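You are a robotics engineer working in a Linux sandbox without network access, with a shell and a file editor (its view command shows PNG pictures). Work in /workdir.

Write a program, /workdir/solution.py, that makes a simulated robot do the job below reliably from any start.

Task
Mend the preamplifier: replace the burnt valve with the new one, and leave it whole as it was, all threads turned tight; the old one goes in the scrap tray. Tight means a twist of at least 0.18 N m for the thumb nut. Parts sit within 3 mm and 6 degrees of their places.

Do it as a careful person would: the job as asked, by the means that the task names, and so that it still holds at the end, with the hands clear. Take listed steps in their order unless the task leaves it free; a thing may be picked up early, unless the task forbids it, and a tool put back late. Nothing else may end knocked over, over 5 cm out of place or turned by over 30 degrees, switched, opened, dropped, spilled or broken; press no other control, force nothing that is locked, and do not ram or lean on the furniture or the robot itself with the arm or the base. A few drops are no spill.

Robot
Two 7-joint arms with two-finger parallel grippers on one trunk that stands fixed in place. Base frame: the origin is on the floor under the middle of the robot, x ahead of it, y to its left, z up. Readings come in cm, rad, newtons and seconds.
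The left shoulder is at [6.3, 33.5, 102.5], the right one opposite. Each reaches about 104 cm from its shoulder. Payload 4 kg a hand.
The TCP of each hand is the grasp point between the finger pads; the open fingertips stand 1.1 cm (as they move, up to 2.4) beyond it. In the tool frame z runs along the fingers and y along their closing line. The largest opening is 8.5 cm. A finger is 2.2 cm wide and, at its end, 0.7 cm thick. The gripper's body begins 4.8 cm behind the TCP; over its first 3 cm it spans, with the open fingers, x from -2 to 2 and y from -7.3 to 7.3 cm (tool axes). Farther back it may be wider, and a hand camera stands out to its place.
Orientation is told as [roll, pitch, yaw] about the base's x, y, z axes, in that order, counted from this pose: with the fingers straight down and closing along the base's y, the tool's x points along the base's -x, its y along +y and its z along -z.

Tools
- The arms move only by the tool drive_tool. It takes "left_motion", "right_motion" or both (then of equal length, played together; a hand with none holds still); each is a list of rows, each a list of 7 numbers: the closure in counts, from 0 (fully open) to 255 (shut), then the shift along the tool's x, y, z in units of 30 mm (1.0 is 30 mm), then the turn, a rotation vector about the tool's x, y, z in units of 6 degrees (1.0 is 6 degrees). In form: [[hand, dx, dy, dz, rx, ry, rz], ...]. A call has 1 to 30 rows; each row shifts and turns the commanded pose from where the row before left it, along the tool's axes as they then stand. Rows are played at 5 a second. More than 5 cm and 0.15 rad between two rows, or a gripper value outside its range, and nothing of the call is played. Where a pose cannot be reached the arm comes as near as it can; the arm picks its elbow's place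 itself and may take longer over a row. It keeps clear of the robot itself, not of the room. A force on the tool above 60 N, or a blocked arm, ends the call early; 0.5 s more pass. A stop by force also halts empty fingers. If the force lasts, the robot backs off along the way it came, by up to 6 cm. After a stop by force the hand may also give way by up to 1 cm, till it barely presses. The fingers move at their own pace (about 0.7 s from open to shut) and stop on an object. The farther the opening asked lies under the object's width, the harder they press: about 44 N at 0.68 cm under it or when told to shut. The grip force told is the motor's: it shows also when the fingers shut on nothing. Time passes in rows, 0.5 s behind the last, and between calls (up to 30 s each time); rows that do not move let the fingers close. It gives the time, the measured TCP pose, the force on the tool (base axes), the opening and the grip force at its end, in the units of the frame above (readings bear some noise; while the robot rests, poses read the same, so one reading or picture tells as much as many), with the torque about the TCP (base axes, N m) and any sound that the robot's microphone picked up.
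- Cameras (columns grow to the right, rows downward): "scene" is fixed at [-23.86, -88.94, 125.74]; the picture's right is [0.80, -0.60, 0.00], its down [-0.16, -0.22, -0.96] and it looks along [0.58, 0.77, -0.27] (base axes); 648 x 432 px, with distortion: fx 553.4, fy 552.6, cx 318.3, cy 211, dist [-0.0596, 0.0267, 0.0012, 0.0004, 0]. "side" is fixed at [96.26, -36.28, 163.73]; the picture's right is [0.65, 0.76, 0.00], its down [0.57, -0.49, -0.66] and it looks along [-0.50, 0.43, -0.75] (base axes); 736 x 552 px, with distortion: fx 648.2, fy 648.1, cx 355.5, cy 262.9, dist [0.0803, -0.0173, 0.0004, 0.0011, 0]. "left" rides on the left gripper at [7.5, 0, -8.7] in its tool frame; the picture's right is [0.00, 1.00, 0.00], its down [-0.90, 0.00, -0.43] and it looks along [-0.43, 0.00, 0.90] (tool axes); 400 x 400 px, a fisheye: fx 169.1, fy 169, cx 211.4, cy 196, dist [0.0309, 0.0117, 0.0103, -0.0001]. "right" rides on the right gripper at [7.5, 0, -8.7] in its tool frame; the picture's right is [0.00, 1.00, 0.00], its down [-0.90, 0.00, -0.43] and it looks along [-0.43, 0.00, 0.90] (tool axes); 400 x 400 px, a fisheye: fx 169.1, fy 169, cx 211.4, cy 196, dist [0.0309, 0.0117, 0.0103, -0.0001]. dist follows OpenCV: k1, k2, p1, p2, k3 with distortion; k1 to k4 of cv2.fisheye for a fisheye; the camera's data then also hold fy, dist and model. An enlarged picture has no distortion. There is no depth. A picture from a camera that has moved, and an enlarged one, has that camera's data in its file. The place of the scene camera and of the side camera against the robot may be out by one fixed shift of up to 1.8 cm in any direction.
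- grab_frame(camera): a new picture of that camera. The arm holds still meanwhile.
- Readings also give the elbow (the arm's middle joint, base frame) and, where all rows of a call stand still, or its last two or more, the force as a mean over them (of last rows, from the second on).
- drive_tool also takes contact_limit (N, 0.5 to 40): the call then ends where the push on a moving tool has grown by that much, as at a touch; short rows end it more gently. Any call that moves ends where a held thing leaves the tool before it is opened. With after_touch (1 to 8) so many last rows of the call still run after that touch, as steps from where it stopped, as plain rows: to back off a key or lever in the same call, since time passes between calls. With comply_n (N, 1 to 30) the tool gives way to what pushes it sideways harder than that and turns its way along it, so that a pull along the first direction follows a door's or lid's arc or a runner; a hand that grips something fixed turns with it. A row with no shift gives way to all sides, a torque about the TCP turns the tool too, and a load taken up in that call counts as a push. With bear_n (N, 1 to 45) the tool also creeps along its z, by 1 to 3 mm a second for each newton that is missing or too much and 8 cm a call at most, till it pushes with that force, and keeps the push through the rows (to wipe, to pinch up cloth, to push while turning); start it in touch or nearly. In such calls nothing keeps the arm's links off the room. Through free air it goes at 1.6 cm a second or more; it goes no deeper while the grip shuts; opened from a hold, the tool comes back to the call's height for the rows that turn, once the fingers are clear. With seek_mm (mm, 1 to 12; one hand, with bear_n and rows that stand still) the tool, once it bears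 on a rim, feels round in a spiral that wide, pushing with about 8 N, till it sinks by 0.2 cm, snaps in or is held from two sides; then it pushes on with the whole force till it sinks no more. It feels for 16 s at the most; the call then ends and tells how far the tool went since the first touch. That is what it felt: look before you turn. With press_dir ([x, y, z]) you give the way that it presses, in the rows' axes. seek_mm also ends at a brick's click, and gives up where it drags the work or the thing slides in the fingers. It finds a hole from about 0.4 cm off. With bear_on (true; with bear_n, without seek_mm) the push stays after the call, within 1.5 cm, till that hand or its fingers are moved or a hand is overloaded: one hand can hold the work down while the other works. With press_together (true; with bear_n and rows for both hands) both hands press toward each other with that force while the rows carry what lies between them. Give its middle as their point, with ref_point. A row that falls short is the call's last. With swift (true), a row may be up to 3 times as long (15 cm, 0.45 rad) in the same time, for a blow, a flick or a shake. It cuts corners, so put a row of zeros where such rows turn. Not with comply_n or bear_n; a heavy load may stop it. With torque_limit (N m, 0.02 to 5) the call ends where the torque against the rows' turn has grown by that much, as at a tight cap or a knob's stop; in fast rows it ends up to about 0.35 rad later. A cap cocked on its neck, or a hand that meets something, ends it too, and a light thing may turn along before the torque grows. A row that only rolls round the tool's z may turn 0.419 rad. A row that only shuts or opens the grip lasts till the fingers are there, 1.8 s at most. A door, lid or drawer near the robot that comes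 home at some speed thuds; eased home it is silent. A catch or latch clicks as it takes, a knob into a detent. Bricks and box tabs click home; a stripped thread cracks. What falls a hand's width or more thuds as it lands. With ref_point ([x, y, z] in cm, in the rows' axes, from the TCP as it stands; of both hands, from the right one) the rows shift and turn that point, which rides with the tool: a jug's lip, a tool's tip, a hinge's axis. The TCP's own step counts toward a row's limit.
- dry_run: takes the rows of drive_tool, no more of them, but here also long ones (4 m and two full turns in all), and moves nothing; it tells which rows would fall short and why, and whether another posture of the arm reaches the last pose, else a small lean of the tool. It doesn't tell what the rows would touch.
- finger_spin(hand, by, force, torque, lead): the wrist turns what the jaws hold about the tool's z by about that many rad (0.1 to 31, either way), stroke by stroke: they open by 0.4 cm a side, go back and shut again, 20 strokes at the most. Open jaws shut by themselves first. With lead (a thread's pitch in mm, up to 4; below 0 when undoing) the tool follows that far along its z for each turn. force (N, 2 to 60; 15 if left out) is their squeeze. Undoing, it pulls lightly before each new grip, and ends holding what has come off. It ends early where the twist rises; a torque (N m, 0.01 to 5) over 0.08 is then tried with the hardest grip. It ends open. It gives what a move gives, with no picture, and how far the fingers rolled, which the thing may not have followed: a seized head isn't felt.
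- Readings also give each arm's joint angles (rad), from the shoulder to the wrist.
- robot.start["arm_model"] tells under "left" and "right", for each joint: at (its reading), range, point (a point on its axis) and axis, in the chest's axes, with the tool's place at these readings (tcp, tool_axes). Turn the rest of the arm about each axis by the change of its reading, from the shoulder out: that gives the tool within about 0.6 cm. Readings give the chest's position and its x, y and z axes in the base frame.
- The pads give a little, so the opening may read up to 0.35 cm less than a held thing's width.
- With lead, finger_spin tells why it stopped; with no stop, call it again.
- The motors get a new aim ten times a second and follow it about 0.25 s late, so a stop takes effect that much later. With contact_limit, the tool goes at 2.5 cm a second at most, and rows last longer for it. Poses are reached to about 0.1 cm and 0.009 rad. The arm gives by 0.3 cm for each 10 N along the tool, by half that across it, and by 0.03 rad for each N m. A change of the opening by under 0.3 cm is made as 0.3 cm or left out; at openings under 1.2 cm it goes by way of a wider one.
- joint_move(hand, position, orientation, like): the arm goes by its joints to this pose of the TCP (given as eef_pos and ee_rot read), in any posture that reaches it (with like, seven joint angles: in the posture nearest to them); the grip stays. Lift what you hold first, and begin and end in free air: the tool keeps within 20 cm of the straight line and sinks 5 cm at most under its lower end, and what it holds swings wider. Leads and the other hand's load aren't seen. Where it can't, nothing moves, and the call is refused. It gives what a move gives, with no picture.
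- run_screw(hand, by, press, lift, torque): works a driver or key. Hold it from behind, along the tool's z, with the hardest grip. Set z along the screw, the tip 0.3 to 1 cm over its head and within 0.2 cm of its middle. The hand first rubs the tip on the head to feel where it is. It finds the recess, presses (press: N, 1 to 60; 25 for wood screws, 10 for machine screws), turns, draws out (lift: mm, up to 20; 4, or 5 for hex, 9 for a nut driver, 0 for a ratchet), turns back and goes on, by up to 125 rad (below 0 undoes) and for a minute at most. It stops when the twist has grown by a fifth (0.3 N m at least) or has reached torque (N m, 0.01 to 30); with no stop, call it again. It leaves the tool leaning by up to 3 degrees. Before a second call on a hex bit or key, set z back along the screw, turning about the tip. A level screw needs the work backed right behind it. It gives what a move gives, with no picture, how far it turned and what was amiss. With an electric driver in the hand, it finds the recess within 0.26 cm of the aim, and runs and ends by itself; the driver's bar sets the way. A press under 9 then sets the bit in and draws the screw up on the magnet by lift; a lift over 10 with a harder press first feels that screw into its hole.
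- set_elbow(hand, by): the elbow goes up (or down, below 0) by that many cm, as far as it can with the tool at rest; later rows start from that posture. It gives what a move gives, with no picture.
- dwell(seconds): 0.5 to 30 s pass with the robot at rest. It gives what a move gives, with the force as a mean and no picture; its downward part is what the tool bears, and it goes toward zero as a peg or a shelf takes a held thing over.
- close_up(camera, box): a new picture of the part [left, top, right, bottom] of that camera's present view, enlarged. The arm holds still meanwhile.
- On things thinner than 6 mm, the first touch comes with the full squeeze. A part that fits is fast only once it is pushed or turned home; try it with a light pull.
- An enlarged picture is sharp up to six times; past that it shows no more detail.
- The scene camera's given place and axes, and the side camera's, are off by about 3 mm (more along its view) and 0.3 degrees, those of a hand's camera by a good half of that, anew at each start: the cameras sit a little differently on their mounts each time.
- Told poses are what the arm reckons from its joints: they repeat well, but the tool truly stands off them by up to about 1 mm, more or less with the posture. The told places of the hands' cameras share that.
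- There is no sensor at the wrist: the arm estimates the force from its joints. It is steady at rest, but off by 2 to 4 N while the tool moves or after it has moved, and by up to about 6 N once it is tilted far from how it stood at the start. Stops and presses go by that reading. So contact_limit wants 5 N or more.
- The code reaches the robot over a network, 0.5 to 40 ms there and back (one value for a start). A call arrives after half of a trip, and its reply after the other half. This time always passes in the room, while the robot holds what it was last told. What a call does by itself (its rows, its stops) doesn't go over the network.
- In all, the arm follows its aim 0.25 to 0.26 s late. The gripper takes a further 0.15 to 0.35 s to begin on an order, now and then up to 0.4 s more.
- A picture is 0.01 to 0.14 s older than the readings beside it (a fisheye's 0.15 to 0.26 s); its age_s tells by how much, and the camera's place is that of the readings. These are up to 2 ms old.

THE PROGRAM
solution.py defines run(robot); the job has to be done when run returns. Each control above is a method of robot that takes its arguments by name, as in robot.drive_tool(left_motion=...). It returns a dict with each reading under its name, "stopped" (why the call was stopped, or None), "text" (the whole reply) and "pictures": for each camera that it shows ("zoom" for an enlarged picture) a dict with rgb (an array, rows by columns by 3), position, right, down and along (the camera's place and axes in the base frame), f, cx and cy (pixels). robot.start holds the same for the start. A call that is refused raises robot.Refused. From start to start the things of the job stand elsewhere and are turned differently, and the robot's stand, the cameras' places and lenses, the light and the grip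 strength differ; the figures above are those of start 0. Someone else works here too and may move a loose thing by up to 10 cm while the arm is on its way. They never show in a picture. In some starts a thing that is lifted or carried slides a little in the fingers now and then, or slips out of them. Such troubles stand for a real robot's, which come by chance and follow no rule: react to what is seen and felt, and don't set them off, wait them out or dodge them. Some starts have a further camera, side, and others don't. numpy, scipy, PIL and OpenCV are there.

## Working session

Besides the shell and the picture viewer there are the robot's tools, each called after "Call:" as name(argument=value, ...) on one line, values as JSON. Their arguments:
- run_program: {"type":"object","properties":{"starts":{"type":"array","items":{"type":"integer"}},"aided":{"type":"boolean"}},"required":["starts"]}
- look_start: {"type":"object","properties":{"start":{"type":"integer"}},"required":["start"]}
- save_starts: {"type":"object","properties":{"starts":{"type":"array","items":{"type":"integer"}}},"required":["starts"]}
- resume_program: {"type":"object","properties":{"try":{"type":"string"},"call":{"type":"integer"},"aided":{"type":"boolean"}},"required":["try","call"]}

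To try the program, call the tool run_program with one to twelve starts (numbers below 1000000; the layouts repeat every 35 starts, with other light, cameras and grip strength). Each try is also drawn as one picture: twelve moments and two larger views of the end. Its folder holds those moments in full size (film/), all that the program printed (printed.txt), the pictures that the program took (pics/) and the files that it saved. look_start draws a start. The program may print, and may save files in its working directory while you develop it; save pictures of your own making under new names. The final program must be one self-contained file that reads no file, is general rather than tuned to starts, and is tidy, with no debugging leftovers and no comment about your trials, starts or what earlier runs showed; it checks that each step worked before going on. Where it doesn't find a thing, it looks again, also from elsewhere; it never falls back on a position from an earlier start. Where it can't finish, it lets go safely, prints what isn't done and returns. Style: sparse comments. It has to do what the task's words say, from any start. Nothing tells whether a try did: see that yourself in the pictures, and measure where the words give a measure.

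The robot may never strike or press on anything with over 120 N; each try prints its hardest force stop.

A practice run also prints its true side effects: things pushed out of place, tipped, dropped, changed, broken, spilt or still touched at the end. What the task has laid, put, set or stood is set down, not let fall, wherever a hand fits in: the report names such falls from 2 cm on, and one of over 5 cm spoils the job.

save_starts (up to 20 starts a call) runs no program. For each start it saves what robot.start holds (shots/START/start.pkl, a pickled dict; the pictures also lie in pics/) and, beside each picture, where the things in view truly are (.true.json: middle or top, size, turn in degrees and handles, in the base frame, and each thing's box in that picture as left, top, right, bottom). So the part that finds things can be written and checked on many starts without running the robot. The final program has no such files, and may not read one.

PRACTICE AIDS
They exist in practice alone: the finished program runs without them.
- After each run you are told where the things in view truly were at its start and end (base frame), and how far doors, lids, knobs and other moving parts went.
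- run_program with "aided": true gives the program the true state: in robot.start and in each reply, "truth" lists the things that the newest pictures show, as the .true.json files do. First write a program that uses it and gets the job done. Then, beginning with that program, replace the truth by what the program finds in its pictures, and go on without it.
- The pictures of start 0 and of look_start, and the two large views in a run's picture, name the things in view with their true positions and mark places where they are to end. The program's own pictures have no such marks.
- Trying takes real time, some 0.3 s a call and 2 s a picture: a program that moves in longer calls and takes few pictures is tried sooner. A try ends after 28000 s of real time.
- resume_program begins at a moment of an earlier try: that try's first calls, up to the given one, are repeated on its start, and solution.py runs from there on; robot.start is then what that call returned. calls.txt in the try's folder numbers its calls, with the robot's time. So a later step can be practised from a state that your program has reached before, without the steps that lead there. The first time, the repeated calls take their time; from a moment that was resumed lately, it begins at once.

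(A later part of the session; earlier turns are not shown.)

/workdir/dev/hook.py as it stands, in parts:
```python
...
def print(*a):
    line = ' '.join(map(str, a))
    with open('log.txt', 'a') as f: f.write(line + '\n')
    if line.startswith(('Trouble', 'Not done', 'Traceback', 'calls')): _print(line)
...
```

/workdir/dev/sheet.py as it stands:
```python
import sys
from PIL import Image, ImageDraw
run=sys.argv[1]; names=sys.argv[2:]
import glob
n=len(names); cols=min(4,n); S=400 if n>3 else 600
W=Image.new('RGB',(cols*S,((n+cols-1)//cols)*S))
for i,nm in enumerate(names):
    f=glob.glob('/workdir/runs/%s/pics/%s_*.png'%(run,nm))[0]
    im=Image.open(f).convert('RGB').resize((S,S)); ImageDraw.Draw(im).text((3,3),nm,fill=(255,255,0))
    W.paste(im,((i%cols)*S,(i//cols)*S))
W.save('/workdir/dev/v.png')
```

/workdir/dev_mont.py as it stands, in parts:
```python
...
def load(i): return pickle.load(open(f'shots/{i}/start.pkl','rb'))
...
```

View /workdir/dev/v1.png

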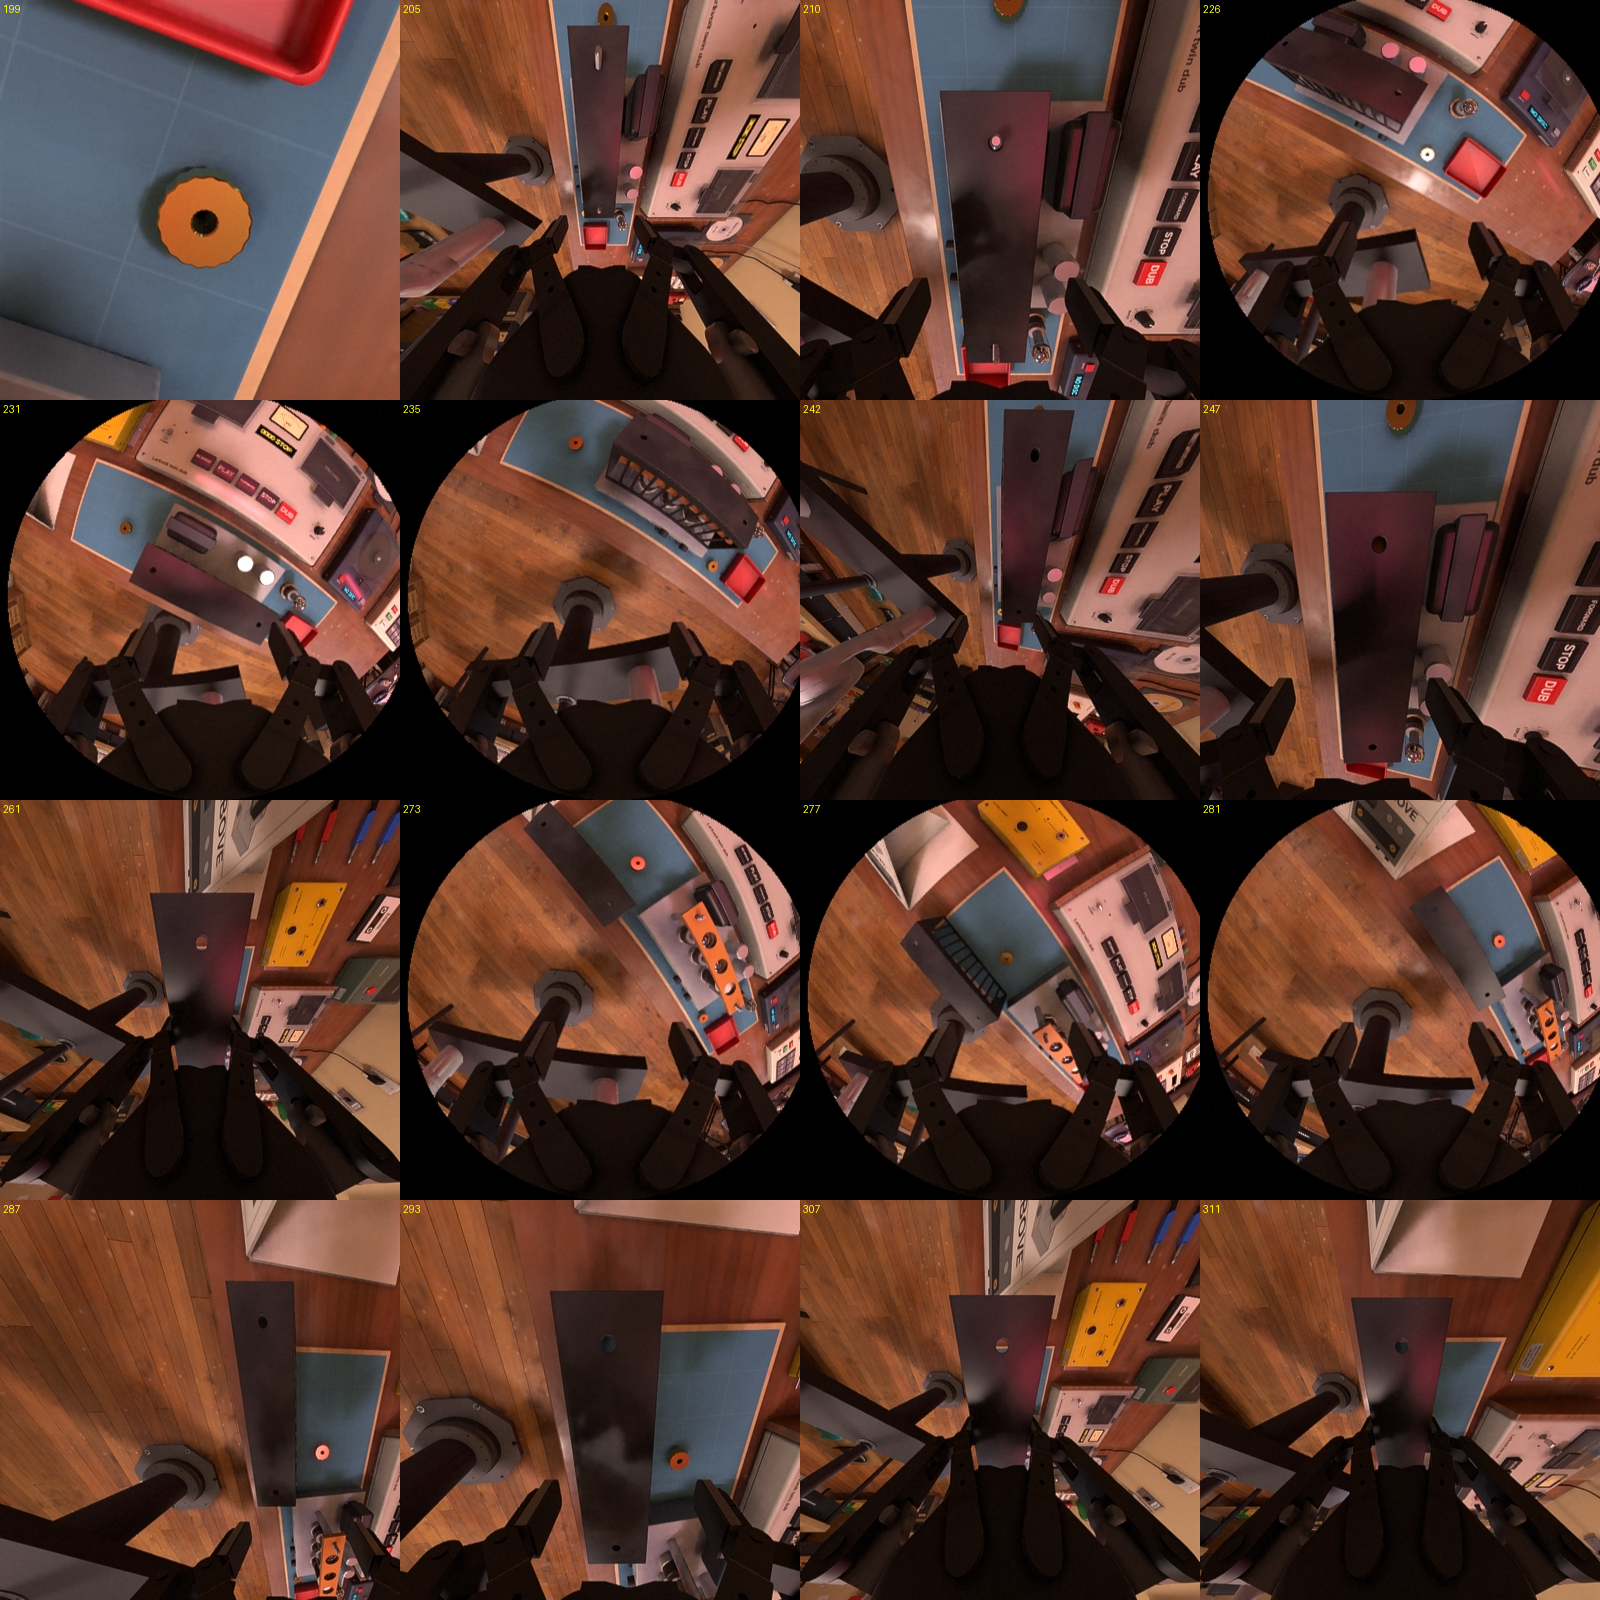

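View /workdir/dev/v.png

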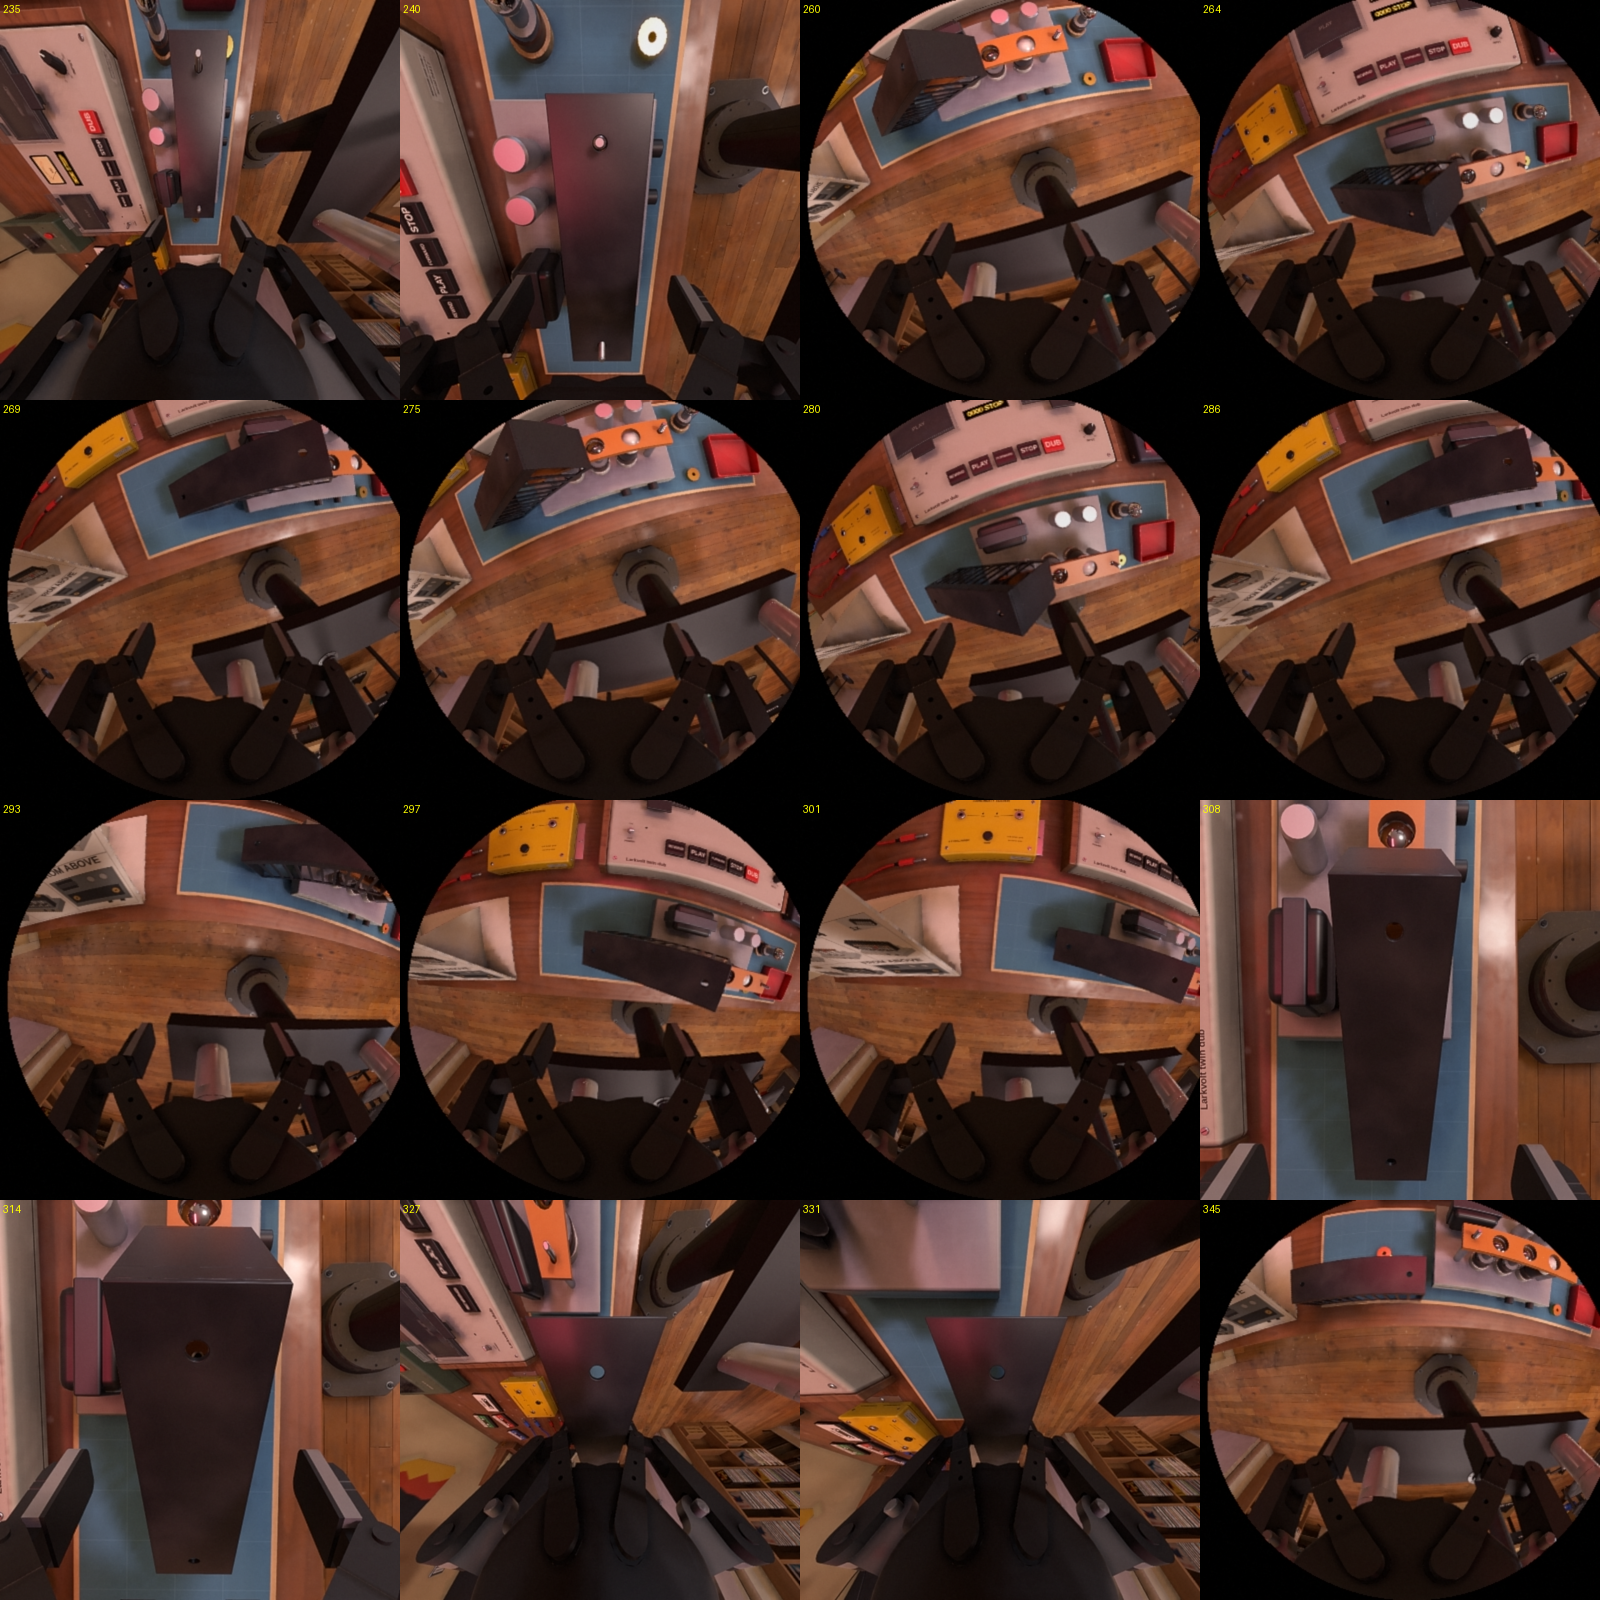

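```bash
cd /workdir && python dev/sheet.py 048_start813 423 428 437 444 460 461 462 467 471 478 481 491; cat runs/048_start813/printed.txt | head -3; grep -n "socket_outline\|def valve_outline" -A8 src/30_shapes.py | head -60
```

```text
Done: find the amplifier.
Done: take off the left nut.
Done: take off the right nut.
74:def valve_outline(eye):
75-    return np.vstack([dome(eye, 1.41, -1.2), flanks(eye, 1.39, -5.1, -1.2)[::2],
76-                      ring(1.55, -5.12, facing=eye), ring(1.55, -6.47, facing=eye), flanks(eye, 1.55, -6.47, -5.12)])
77-
78-
79-def burnt_outline(eye):
80-    return np.vstack([valve_outline(eye), ring(1.4, -1.96, facing=eye)])
81-
82-
83:def socket_outline(eye):
84-    return np.vstack([ring(radius) for radius in (1.68, 1.04, 0.68, 0.46)])
85-
86-
87-def stud_outline(eye):
88-    return np.vstack([ring(0.2), ring(0.3, -0.1, facing=-eye), flanks(eye, 0.3, -1.3, -0.1)])
89-
90-
91-def tray_outline(eye):
```

View /workdir/dev/v.png

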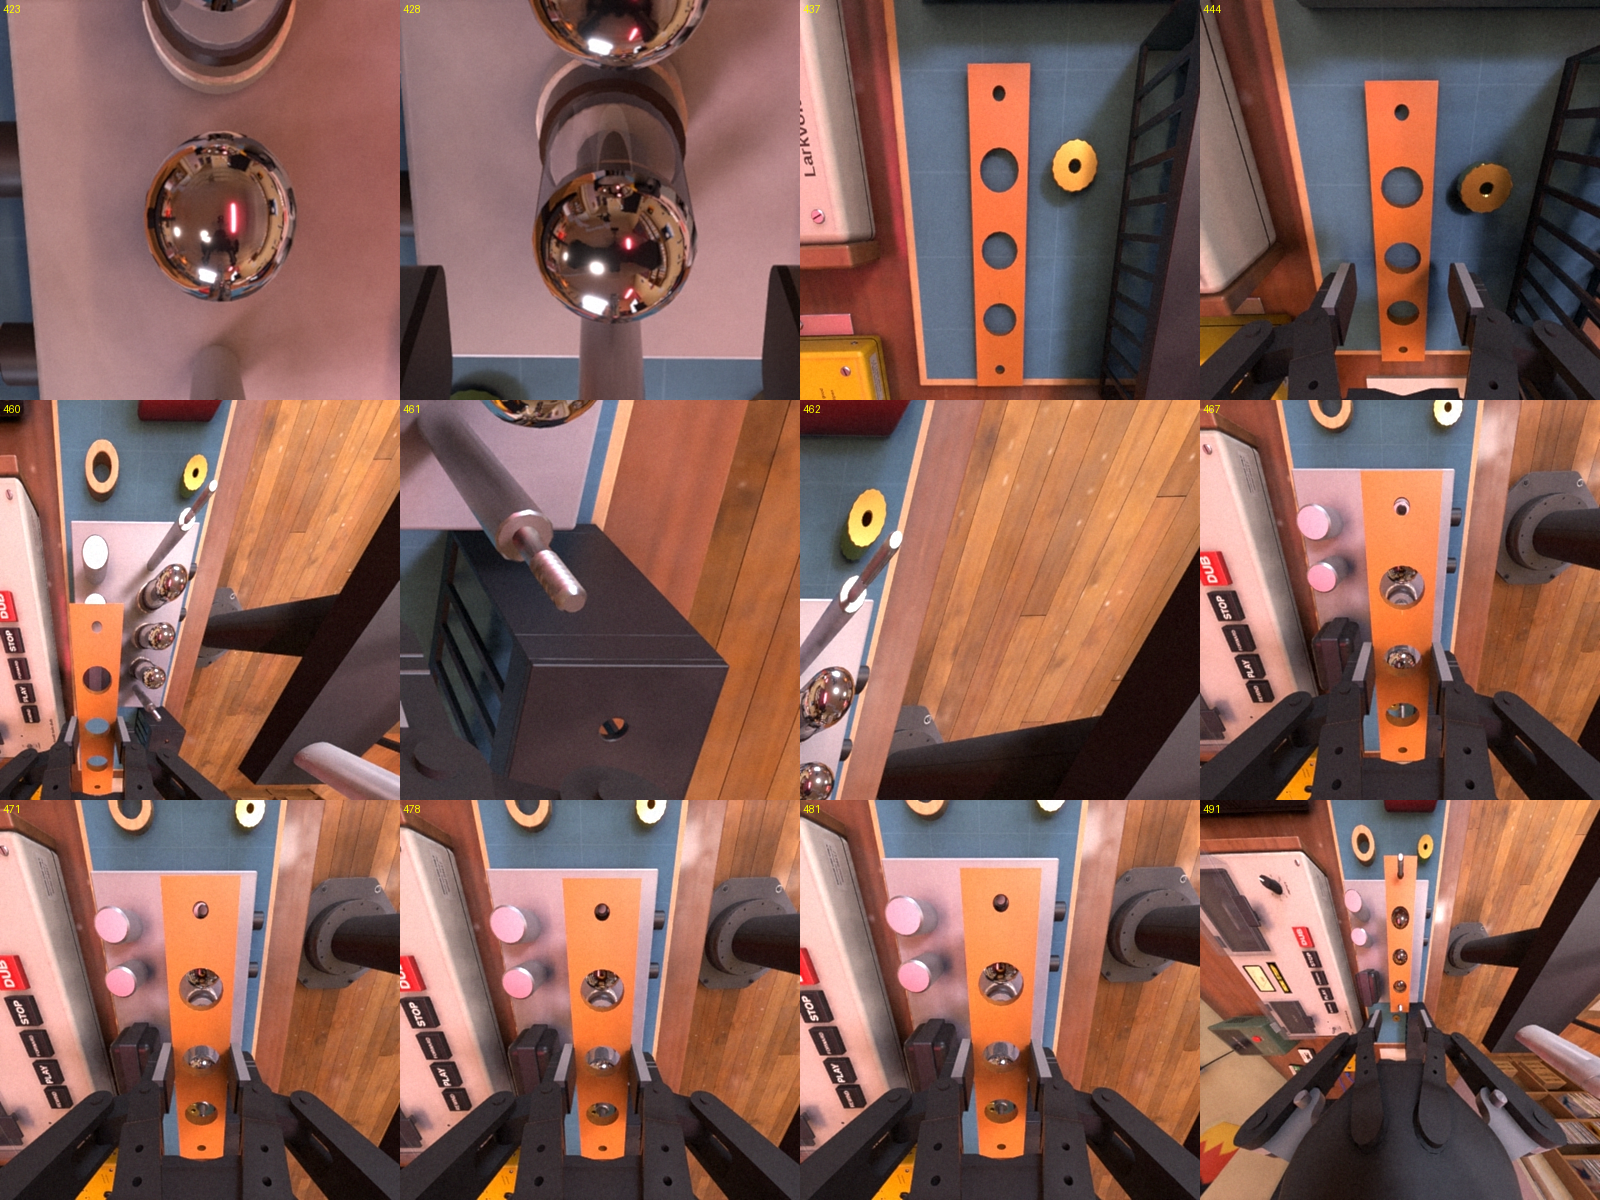

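```bash
cd /workdir && python dev/sheet.py 048_start813 380 385 398 404 405 410; python - <<'E'
import glob,re
for b in ('040','042','043','048'):
    out=[]
    for d in sorted(glob.glob('/workdir/runs/%s_start*'%b)):
        L=[l.split() for l in open(d+'/calls.txt') if l[0].isdigit()]
        n=[l[3] for l in L]; t=[float(l[1]) for l in L]
        hits=[i for i in range(3,len(n)-4) if n[i-1]=='dwell' and n[i]=='close_up' and n[i+1]=='drive_tool' and n[i+2]=='dwell' and n[i+3]=='close_up']
        out.append('%s:%s'%(d[-3:],[(i,round(t[i+4]-t[i+3],1)) for i in hits]))
    print(b,*out)
E
```

```text
040 700:[(558, 0.8)] 703:[(277, 6.1)] 706:[(678, 4.6)] 709:[] 712:[] 715:[] 718:[(317, 5.0), (657, 0.1)] 721:[] 724:[(420, 0.8), (659, 5.2)] 727:[] 730:[(105, 1.8)] 733:[(572, 4.5), (721, 5.8)]
042 736:[] 737:[] 738:[(73, 0.8), (289, 5.2), (629, 6.8)] 740:[] 747:[(669, 4.6)] 748:[(280, 5.0)] 749:[(322, 5.5)] 753:[] 757:[] 760:[] 764:[(9, 0.1)] 767:[(726, 7.3)]
043 774:[(890, 6.3)] 776:[(568, 0.1), (708, 0.1)] 777:[(750, 16.3)] 778:[(527, 0.2)] 779:[(210, 2.2), (228, 1.8)] 780:[(660, 3.7)] 781:[(694, 6.5)] 784:[(714, 17.5)] 785:[] 786:[] 789:[] 797:[(273, 5.2), (484, 3.0), (651, 4.3)]
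048 805:[(520, 4.6), (653, 5.6)] 806:[(532, 3.3), (694, 6.2)] 807:[(831, 17.7)] 808:[] 809:[(619, 17.5)] 810:[(312, 5.3), (535, 5.0), (667, 3.4)] 811:[(322, 5.2), (653, 0.0)] 812:[(550, 18.0)] 813:[(446, 4.5)] 814:[(528, 5.8), (535, 0.9), (651, 3.4)] 815:[(536, 17.1)] 816:[]
```

View /workdir/dev/v.png

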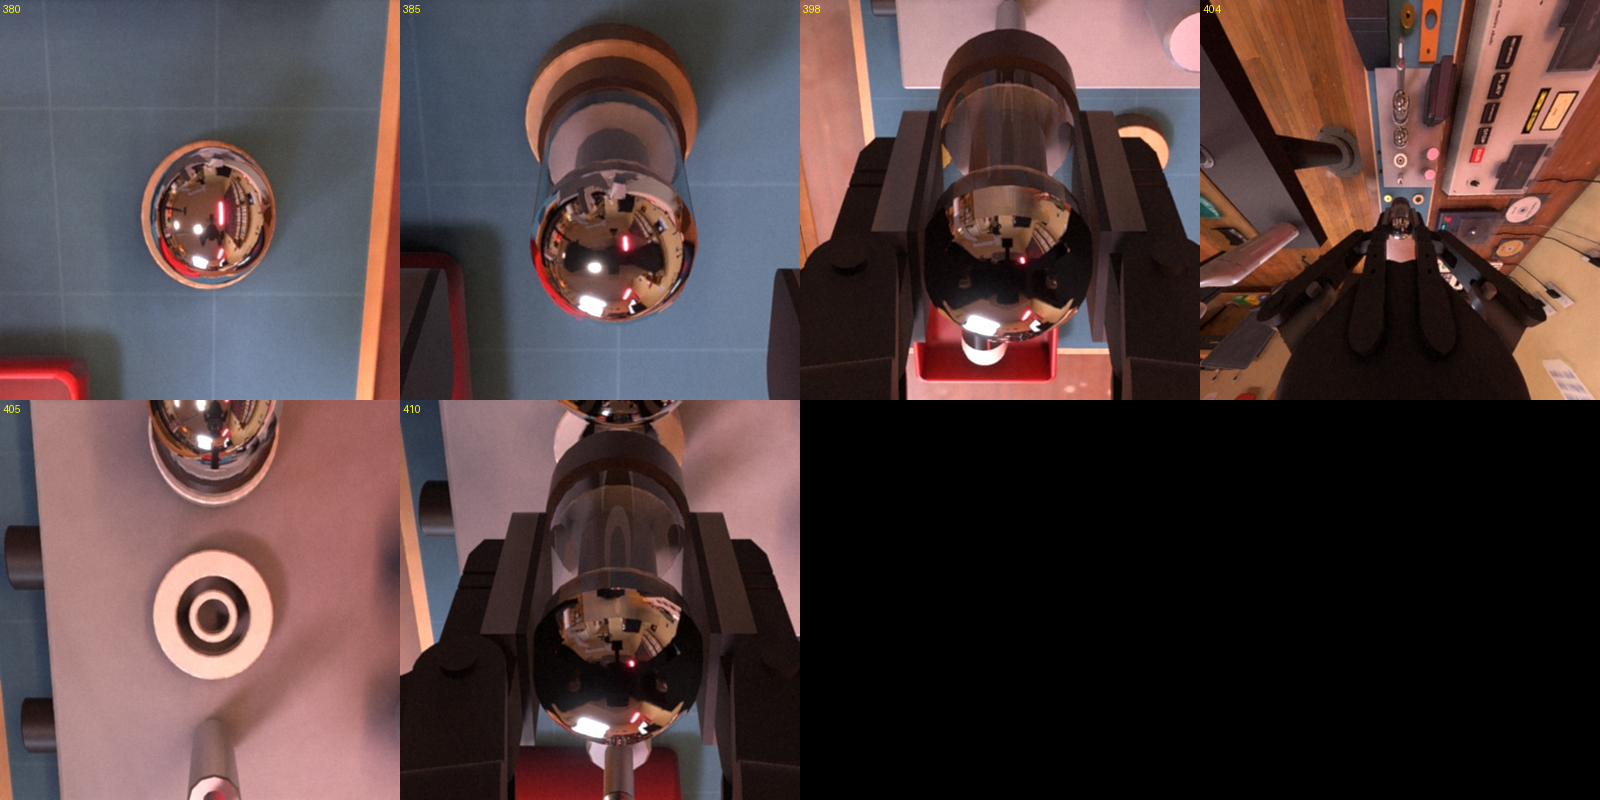

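```bash
cd /workdir && cat dev/t32.py; cat src/35_fit.py; sed -n 1,72p src/30_shapes.py; ls runs | sed 's/_.*//' | uniq -c | tail -22 | tr '\n' ' '
```

```text
exec(open('dev/lib.py').read())
from multiprocessing import Pool
SP=(1, 0.15, 1, 0, 0.2, 0)
def one(d):
    try: r=Run(d[5:])
    except Exception: return []
    res=[]; seen=set()
    for f in r.fits:
        if f['who']!='sight_load' or f['n'] in seen: continue
        seen.add(f['n']); kind=f['load'].split()[-1]
        out={'cage':cage_outline,'clamp bar':bar_outline,'burnt valve':burnt_outline,'new valve':valve_outline}.get(f['load'],nut_outline)
        name={'nut':'thumb nut','cage':'valve cage','bar':'clamp bar'}.get(kind,'valve' if 'new' in f['load'] else 'burnt valve')
        ts=r.truth(f['n'],name); h={'nut':0.8,'cage':4.475,'bar':0.4,'valve':3.9}[kind]
        if not ts or (kind!='nut' and f['n']%2): continue
        tool,ih=f['tool'],f['in_hand']; c=min((np.array(t['centre']) for t in ts),key=lambda c:np.linalg.norm(c-apply(tool@ih,-h*UP)))
        v=r.view(f['n']); row=[]
        for dx in (0,0.45,-0.45):
            for sx in (0.08,0.5):
                T,share=matches(v,moved(out,shift(dx)@ih),tool,SP,(sx, 0.12, 0.4, 0.004, 0.08, 0.004))[0]
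                e=(apply(T@shift(dx)@ih,-h*UP)-c)@tool[:3,:3]; row.append((share,e[0],e[2]))
        res.append((kind,d,f['n'],row))
    return res
if __name__=='__main__':
    ds=sorted(sum([glob.glob('runs/'+g) for g in sys.argv[1:]],[]))
    with Pool(6) as p: res=sum(p.map(one,ds),[])
    pickle.dump(res,open('dev/t32.pkl','wb'))


def nudged(T, x):
    return T @ pose(x[:3], turn(x[3:]))


def trace(view, outline, T):
    """Pixels of an outline, its normals there, and how they move along these as the pose changes."""
    points, tangents = outline(apply(inv(T), view.eye)).transpose(1, 0, 2)
    steps = [tangents, *np.eye(3), *(np.cross(axis, points) for axis in np.eye(3))]
    pixels = view.project(apply(T, points))
    motion = (view.project(apply(T, np.array([points + 1e-3 * step for step in steps]))) - pixels) / 1e-3
    normals = motion[0, :, ::-1] * (1, -1) / (np.linalg.norm(motion[0], axis=1, keepdims=True) + 1e-9)
    return pixels, normals, (motion[1:] * normals).sum(2).T


def nearest_edges(view, outline, T, reach):
    """For each outline point: whether it is in sight, the best edge's offset and strength, and the point's motion."""
    pixels, normals, motion = trace(view, outline, T)
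    offsets = np.linspace(-reach, reach, 25)
    along = np.repeat(normals[:, None, ::-1] * (1, -1), len(offsets), 1)
    strength = view.edge_strength(pixels[:, None] + offsets[:, None] * normals[:, None], along, 1 + reach // 8)
    before, here, after = strength[:, :-2], strength[:, 1:-1], strength[:, 2:]
    merit = np.log1p(here / 0.03) * (here > before) * (here >= after) * np.exp(-(offsets[1:-1] / reach) ** 2)
    at = np.arange(len(pixels)), merit.argmax(1)
    between = (after - before)[at] / (2 * (2 * here - before - after)[at] + 1e-9)
    miss = offsets[at[1] + 1] + np.clip(between, -1, 1) * reach / 12
    return view.sample(view.mask(), pixels[None])[0] > 0.9, miss, here[at] * (merit[at] > 0), motion


def refine(views, outline, T, slack, reach, x):
    """Pull an outline onto the pictures' edges; `slack` is how well T is known, in its own axes.

    Gives the pose and the share of the outline that lies on edges."""
    prior = np.diag(1 / np.maximum(slack, 1e-6) ** 2)
    for reach in (reach, 0.7 * reach, 4.0, 3.0, 3.0, 3.0):
        seen, *edges = map(np.concatenate, zip(*(nearest_edges(view, outline, nudged(T, x), reach) for view in views)))
        if seen.mean() < 0.25:
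            return T, 0.0
        miss, strength, motion = (values[seen] for values in edges)
        firm, step = np.clip(strength / 0.05 - 0.2, 0, 1), np.zeros(6)
        variance = 1 + 0.03 ** 2 * (motion[:, :2] ** 2).sum(1).mean()
        for _ in range(4):
            weight = firm * 20 / seen.sum() / variance / (1 + ((miss - motion @ step) / (0.3 * reach)) ** 2)
            step = np.linalg.solve(motion.T * weight @ motion + prior, motion.T * weight @ miss - prior @ x)
        x = x + step
    return nudged(T, x), np.sum(firm / (1 + ((miss - motion @ step) / 2) ** 4)) / max(seen.sum(), 0.6 * len(seen))


def search(view, outline, T, span, count):
    """The best matches on a grid of poses within `span` of T, and the grid's step in pixels."""
    extent = np.multiply(span, np.sqrt((trace(view, outline, T)[2] ** 2).mean(0)))
    step = 3.0
    while np.prod(2 * np.round(extent / step) + 1) > 40000:
        step *= 1.15
    sizes = 2 * np.round(extent / step).astype(int) + 1
    ticks = [np.linspace(-s, s, n) if n > 1 else [0.0] for s, n in zip(span, sizes)]
    shifts, turns = (np.array(list(itertools.product(*part))) for part in (ticks[:3], ticks[3:]))
    scores = np.zeros((len(shifts), len(turns)))
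    for k, vector in enumerate(turns):
        edges = moved(outline, pose(R=turn(vector)))(apply(inv(T), view.eye))
        points, tangents = edges[np.linspace(0, len(edges) - 1, 70).astype(int)].transpose(1, 0, 2)
        for part in np.array_split(np.arange(len(shifts)), len(shifts) // 5000 + 1):
            pixels, ahead = (view.project(apply(T, p + shifts[part, None])) for p in (points, points + 0.01 * tangents))
            strength = view.edge_strength(pixels, ahead - pixels, round(0.5 * step, 1))
            scores[part, k] = np.log1p(np.minimum(strength, 0.4) / 0.03).mean(1)
    peaks = scores * (scores == maximum_filter(scores.reshape(sizes), 3).reshape(scores.shape))
    best = zip(*np.unravel_index(np.argsort(-peaks, axis=None)[:count], peaks.shape))
    return [np.r_[shifts[i], turns[k]] for i, k in best if peaks[i, k] > 0], step


def matches(view, outline, T, span, slack=None, count=4):
    """Fitted poses within `span` of T with their shares, the best first."""
    slack = np.array(span if slack is None else slack, float)
    starts, step = search(view, outline, T, span, count)
    fits = [refine([view], outline, T, slack, max(5.0, 1.5 * step), x) for x in [np.zeros(6), *starts]]

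    def merit(fit):
        change = inv(T) @ fit[0]
        surprise = np.sum((np.r_[change[:3, 3], turn_of(change[:3, :3])] / np.maximum(slack, 1e-3)) ** 2)
        return fit[1] - min(0.02 * surprise, 0.15)

    return sorted(fits, key=merit, reverse=True)


def strongest(fits, count):
    return sorted(fits, key=lambda fit: -fit[1])[:count]


def orange_lines(views, points, length, count=6):
    """Poses of lines, along x, that run through an array of points and lie on orange stripes in the pictures."""
    maps = [streaks(view.rgb) * view.mask() for view in views]

    def votes(places):
        return sum(view.sample(image, view.project(places)) for view, image in zip(views, maps))

    def line_votes(lines):
        heading, slope = lines[:, 3:].T
        ways = np.column_stack([np.cos(heading) * np.cos(slope), np.sin(heading) * np.cos(slope), -np.sin(slope)])
        return votes(lines[:, None, :3] + np.linspace(-length / 2, length / 2, 19)[:, None] * ways[:, None]).sum(1)

    random, odds = np.random.default_rng(0), votes(points).ravel().astype(float) ** 6 + 1e-12
    middles = random.choice(points.reshape(-1, 3), 30000, p=odds / odds.sum())
    lines = np.column_stack([middles, random.uniform(0, np.pi, len(middles)), random.normal(0, 0.4, len(middles))])
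    lines = lines[np.argsort(-line_votes(lines))]
    for _ in range(count):
        best = lines[0]
        for spread in (1, 0.5, 0.25):
            near = best + spread * random.normal(0, (0.7, 0.7, 0.7, 0.06, 0.06), (1000, 5))
            best = near[line_votes(near).argmax()]
        T = pose(best[:3]) @ yawed(best[3]) @ pitched(best[4])
        yield T
        lines = lines[1:][(abs(apply(inv(T), lines[1:, :3])) > (5, 2.5, 4)).any(1)]
        if not len(lines):
            return


# An outline is an array of edge points, each with the edge's direction, as seen from `eye` in the thing's frame.
def ring(radius, z=0.0, x=0.0, y=0.0, facing=None):
    angles = np.linspace(0, 2 * np.pi, int(14 + 22 * radius), endpoint=False)
    out = np.column_stack([np.cos(angles), np.sin(angles), 0 * angles])
    edges = np.stack([(x, y, z) + radius * out, np.cross(UP, out)], 1)
    return edges if facing is None else edges[((facing - edges[:, 0]) * out).sum(1) > 0]


def line(a, b, spacing=0.5):
    a, b = np.array(a, float), np.array(b, float)
    length = np.linalg.norm(b - a)
    points = np.linspace(a, b, int(length / spacing) + 3)[1:-1]
    return np.stack([points, np.broadcast_to((b - a) / length, points.shape)], 1)


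def rectangle(width, depth, z=0.0, y=0.0, spacing=0.5, corner=0.0):
    w, d, c = width / 2, depth / 2, corner
    return np.vstack([line((c - w, y + s * d, z), (w - c, y + s * d, z), spacing) for s in (-1, 1)]
                     + [line((s * w, y + c - d, z), (s * w, y + d - c, z), spacing / 2) for s in (-1, 1)])


def flanks(eye, radius, low, high):
    """The two sides of an upright cylinder."""
    distance = np.hypot(*eye[:2])
    if distance < 1.5 * radius:
        return np.zeros((0, 2, 3))
    angles = np.arctan2(eye[1], eye[0]) + np.array([-1, 1]) * np.arccos(radius / distance)
    feet = radius * np.column_stack([np.cos(angles), np.sin(angles)])
    return np.vstack([line((*foot, low), (*foot, high), 0.2) for foot in feet])


def dome(eye, radius, z):
    """The skyline of the upper half of a ball."""
    sight = eye - z * UP
    distance = np.linalg.norm(sight)
    R = Rotation.align_vectors([sight], [UP])[0].as_matrix()
    edges = ring(radius * np.sqrt(1 - (radius / distance) ** 2), radius ** 2 / distance) @ R.T
    edges[:, 0] += z * UP
    return edges[edges[:, 0, 2] > z]


def cylinder(eye, radius, low, high):
    rims = [ring(radius, z, facing=None if whole else eye) for z, whole in ((high, eye[2] > high), (low, eye[2] < low))]
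    return np.vstack([*rims, flanks(eye, radius, low, high)])


def nut_outline(eye):
    if eye[2] > np.hypot(*eye[:2]):
        return np.vstack([ring(1.285, -0.03), ring(0.35, -0.04), ring(1.3, -1.1, facing=eye)[::2]])
    collar = behind(lambda eye: cylinder(eye, 0.68, -1.6, -1.1), [((-1.2, -1.2, -1.1), (1.2, 1.2, 0))])(eye)
    holes = [ring(0.35, z) for z, in_sight in ((0, eye[2] > 3), (-1.6, eye[2] < -4)) if in_sight]
    return np.vstack([cylinder(eye, 1.285, -1.08, -0.03), collar, *holes])


def cage_outline(eye):
    return np.vstack([rectangle(21, 5.6), ring(0.4, x=-STUD_X), ring(0.4, x=STUD_X)])


def bar_outline(eye):
    middle, half = -0.4 * UP, np.array([9.5, 1.7, 0.4])
    sight, edges = eye - middle, []
    for (a, b, c), (s, t) in itertools.product(((0, 1, 2), (1, 2, 0), (2, 0, 1)), itertools.product((-1, 1), repeat=2)):
        if (s * sight[a] > half[a]) != (t * sight[b] > half[b]):
            ends = np.zeros((2, 3))
            ends[:, a], ends[:, b], ends[:, c] = s, t, (-1, 1)
            edges.append(line(*middle + half * ends, 0.5 if c == 0 else 0.25))
    if abs(sight[2]) > 0.3 * abs(sight[1]):
        edges += [ring(1.08, 0.4 * np.sign(sight[2]) - 0.4, x)[::2] for x in SOCKET_X]
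    return np.vstack(edges)

      1 027       1 028       1 029      12 030       1 031       1 032       1 033       1 034      12 035      12 036       1 037       1 038       1 039      12 040      12 041      12 042      12 043       1 044       1 045       1 046       1 047      12 048 
```

```bash
cd /workdir && cat dev/lib.py | head -40; python - <<'E'
import pickle, numpy as np
res=pickle.load(open('/workdir/dev/t32.pkl','rb'))
print(sorted({r[1][5:8] for r in res}))
for kind in ('nut','cage','bar','valve'):
    a=np.array([r[3] for r in res if r[0]==kind])
    print(kind,len(a))
    for k,nm in enumerate(('0 tight','0 loose','+ tight','+ loose','- tight','- loose')):
        print('  ',nm,'x',np.round(np.percentile(a[:,k,1],(5,25,50,75,95)),2),'z',np.round(np.percentile(a[:,k,2],(5,25,50,75,95)),2))
    print('   loose-tight x',np.round(np.percentile(a[:,1,1]-a[:,0,1],(1,5,25,50,75,95,99)),2))
E
```

```text
import pickle,sys,glob,time
for _f in sorted(glob.glob('/workdir/src/*.py')): exec(compile(open(_f).read(),_f,'exec'))
def overlay(view,outline,T,label='',size=500):
    s=size/view.rgb.shape[1]
    im=cv2.resize(view.rgb[...,::-1],None,fx=s,fy=s,interpolation=cv2.INTER_CUBIC)
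    m=cv2.resize(view.mask(),im.shape[1::-1])
    im[(m>.2)&(m<.8)]=(255,0,255)
    if outline is not None:
        for p in (trace(view,outline,T)[0]+.5)*s-.5:
            if np.abs(p).max()<5000: cv2.circle(im,(int(p[0]*16),int(p[1]*16)),16,(0,255,0),-1,cv2.LINE_AA,4)
    cv2.putText(im,label,(3,14),0,.5,(0,255,255),1)
    out=np.zeros((size,size,3),np.uint8); out[:im.shape[0]]=im[:size]
    return out
def sheet(ims,cols=3,name='v/m.png'):
    ims=list(ims)
    while len(ims)%cols: ims.append(ims[0]*0)
    cv2.imwrite(name,np.vstack([np.hstack(ims[i:i+cols]) for i in range(0,len(ims),cols)]))
def show(T): return '%s yaw %.2f tilt %.2f,%.2f'%(np.round(T[:3,3],3),np.degrees(yaw_of(T)),*np.degrees(T[:2,2]))
def unpack(p): return {**p,'rgb':cv2.imdecode(p['rgb'],1)}
class Run:
    def __init__(s,name):
        s.log=pickle.load(open(f'/workdir/runs/{name}/log.pkl','rb')); s.fits=pickle.load(open(f'/workdir/runs/{name}/fits.pkl','rb')); s.by={f['n']:f for f in s.fits}
    def view(s,n,error=None):
        f=s.by[n]; p=list(s.log[n][2]['pictures'].values())[0]
        return View(unpack(p),f['error'] if error is None else error,f['cover'])
    def truth(s,n,name): return [t for t in s.log[n][2].get('truth') or [] if t['name']==name and 'centre' in t]
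def score(v,edges,T,blur=1.0):
    px,nr,_=trace(v,lambda e:edges,T)
    return np.log1p(v.edge_strength(px[None],nr[None,:,::-1]*(1,-1),blur)/.03).mean()
def peaks(xs,ys,k=3):
    ys=np.array(ys); i=[j for j in range(1,len(ys)-1) if ys[j]>ys[j-1] and ys[j]>=ys[j+1]]; i.sort(key=lambda j:-ys[j])
    return ' '.join('%.2f(%.1f)'%(xs[j],ys[j]) for j in i[:k])
['035', '036', '041']
nut 192
   0 tight x [-0.16 -0.07 -0.02  0.03  0.14] z [-0.21 -0.06  0.03  0.1   0.24]
   0 loose x [-0.19 -0.12 -0.08  0.    0.09] z [-0.08  0.01  0.08  0.14  0.23]
   + tight x [0.26 0.38 0.48 0.53 0.63] z [-0.82 -0.64 -0.56 -0.47 -0.31]
   + loose x [-0.17 -0.09 -0.03  0.05  0.17] z [-0.26 -0.06  0.04  0.1   0.18]
   - tight x [-0.56 -0.47 -0.4  -0.32 -0.21] z [0.27 0.42 0.51 0.59 0.71]
   - loose x [-0.23 -0.16 -0.1  -0.04  0.04] z [-0.05  0.06  0.12  0.18  0.28]
   loose-tight x [-0.34 -0.21 -0.07 -0.04  0.    0.07  0.14]
cage 49
   0 tight x [-0.04  0.01  0.04  0.09  0.14] z [-0.03  0.09  0.15  0.18  0.23]
   0 loose x [-0.04  0.01  0.04  0.09  0.15] z [-0.04  0.09  0.15  0.18  0.23]
   + tight x [0.07 0.42 0.53 0.58 0.71] z [-0.42  0.07  0.13  0.17  0.21]
   + loose x [-0.04  0.01  0.04  0.09  0.15] z [-0.05  0.08  0.15  0.18  0.23]
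   - tight x [-0.43 -0.05  0.06  0.11  0.18] z [-0.1   0.09  0.16  0.2   0.32]
   - loose x [-0.04  0.01  0.04  0.09  0.15] z [-0.01  0.1   0.16  0.18  0.24]
   loose-tight x [-0.01 -0.   -0.    0.    0.    0.01  0.03]
bar 45
   0 tight x [-0.01  0.05  0.07  0.1   0.14] z [-0.22 -0.12 -0.05 -0.01  0.08]
   0 loose x [-0.    0.06  0.07  0.11  0.15] z [-0.18 -0.12 -0.05 -0.    0.06]
   + tight x [0.24 0.32 0.39 0.52 0.6 ] z [-0.37 -0.25 -0.1  -0.02  0.04]
   + loose x [0.01 0.07 0.09 0.13 0.25] z [-0.22 -0.14 -0.06  0.01  0.1 ]
   - tight x [-0.4  -0.33 -0.27 -0.14 -0.07] z [-0.18 -0.01  0.07  0.11  0.21]
   - loose x [-0.01  0.05  0.07  0.1   0.13] z [-0.18 -0.12 -0.06 -0.02  0.07]
   loose-tight x [-0.02 -0.02 -0.    0.01  0.02  0.05  0.08]
valve 32
   0 tight x [-0.16 -0.1  -0.03  0.01  0.06] z [-0.01  0.05  0.08  0.18  0.27]
   0 loose x [-0.17 -0.13 -0.04 -0.    0.04] z [0.04 0.07 0.12 0.18 0.27]
   + tight x [-0.18  0.11  0.19  0.25  0.3 ] z [-0.41 -0.35 -0.3  -0.22 -0.01]
   + loose x [-0.17 -0.1  -0.03  0.02  0.06] z [-0.01  0.05  0.11  0.15  0.24]
   - tight x [-0.48 -0.37 -0.33 -0.27 -0.18] z [0.39 0.42 0.54 0.65 0.87]
   - loose x [-0.18 -0.15 -0.07 -0.03  0.03] z [0.05 0.11 0.15 0.21 0.29]
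   loose-tight x [-0.13 -0.05 -0.02 -0.01  0.    0.01  0.02]
```

```bash
cd /workdir && cat > dev/t37.py <<'E'
import glob,sys,re
from PIL import Image, ImageDraw
ims=[]
for b in sys.argv[1:]:
    for d in sorted(glob.glob('/workdir/runs/%s_start*'%b)):
        L=[l.split() for l in open(d+'/calls.txt') if l[0].isdigit()]
        n=[l[3] for l in L]; t=[float(l[1]) for l in L]
        pics=sorted([p for p in glob.glob(d+'/pics/*.png') if not p.split('/')[-1].startswith('000')],key=lambda p:int(p.split('/')[-1].split('_')[0]))
        cams=[i for i in range(len(n)) if n[i] in('close_up','grab_frame')]
        assert len(pics)==len(cams),(d,len(pics),len(cams))
        for i in range(3,len(n)-4):
            if n[i-1]=='dwell' and n[i]=='close_up' and n[i+1]=='drive_tool' and n[i+2]=='dwell' and n[i+3]=='close_up' and t[i+4]-t[i+3]>2.5:
                p=pics[cams.index(i)]; im=Image.open(p).convert('RGB').resize((300,300)); ImageDraw.Draw(im).text((3,3),'%s %s %.0fs'%(d[-3:],p.split('/')[-1][:3],t[i+4]-t[i+3]),fill=(255,255,0)); ims.append(im)
W=Image.new('RGB',(6*300,((len(ims)+5)//6)*300))
for i,im in enumerate(ims): W.paste(im,((i%6)*300,(i//6)*300))
W.save('/workdir/dev/v.png')
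E
python dev/t37.py 042 043 048
```

```text
(no output)
```

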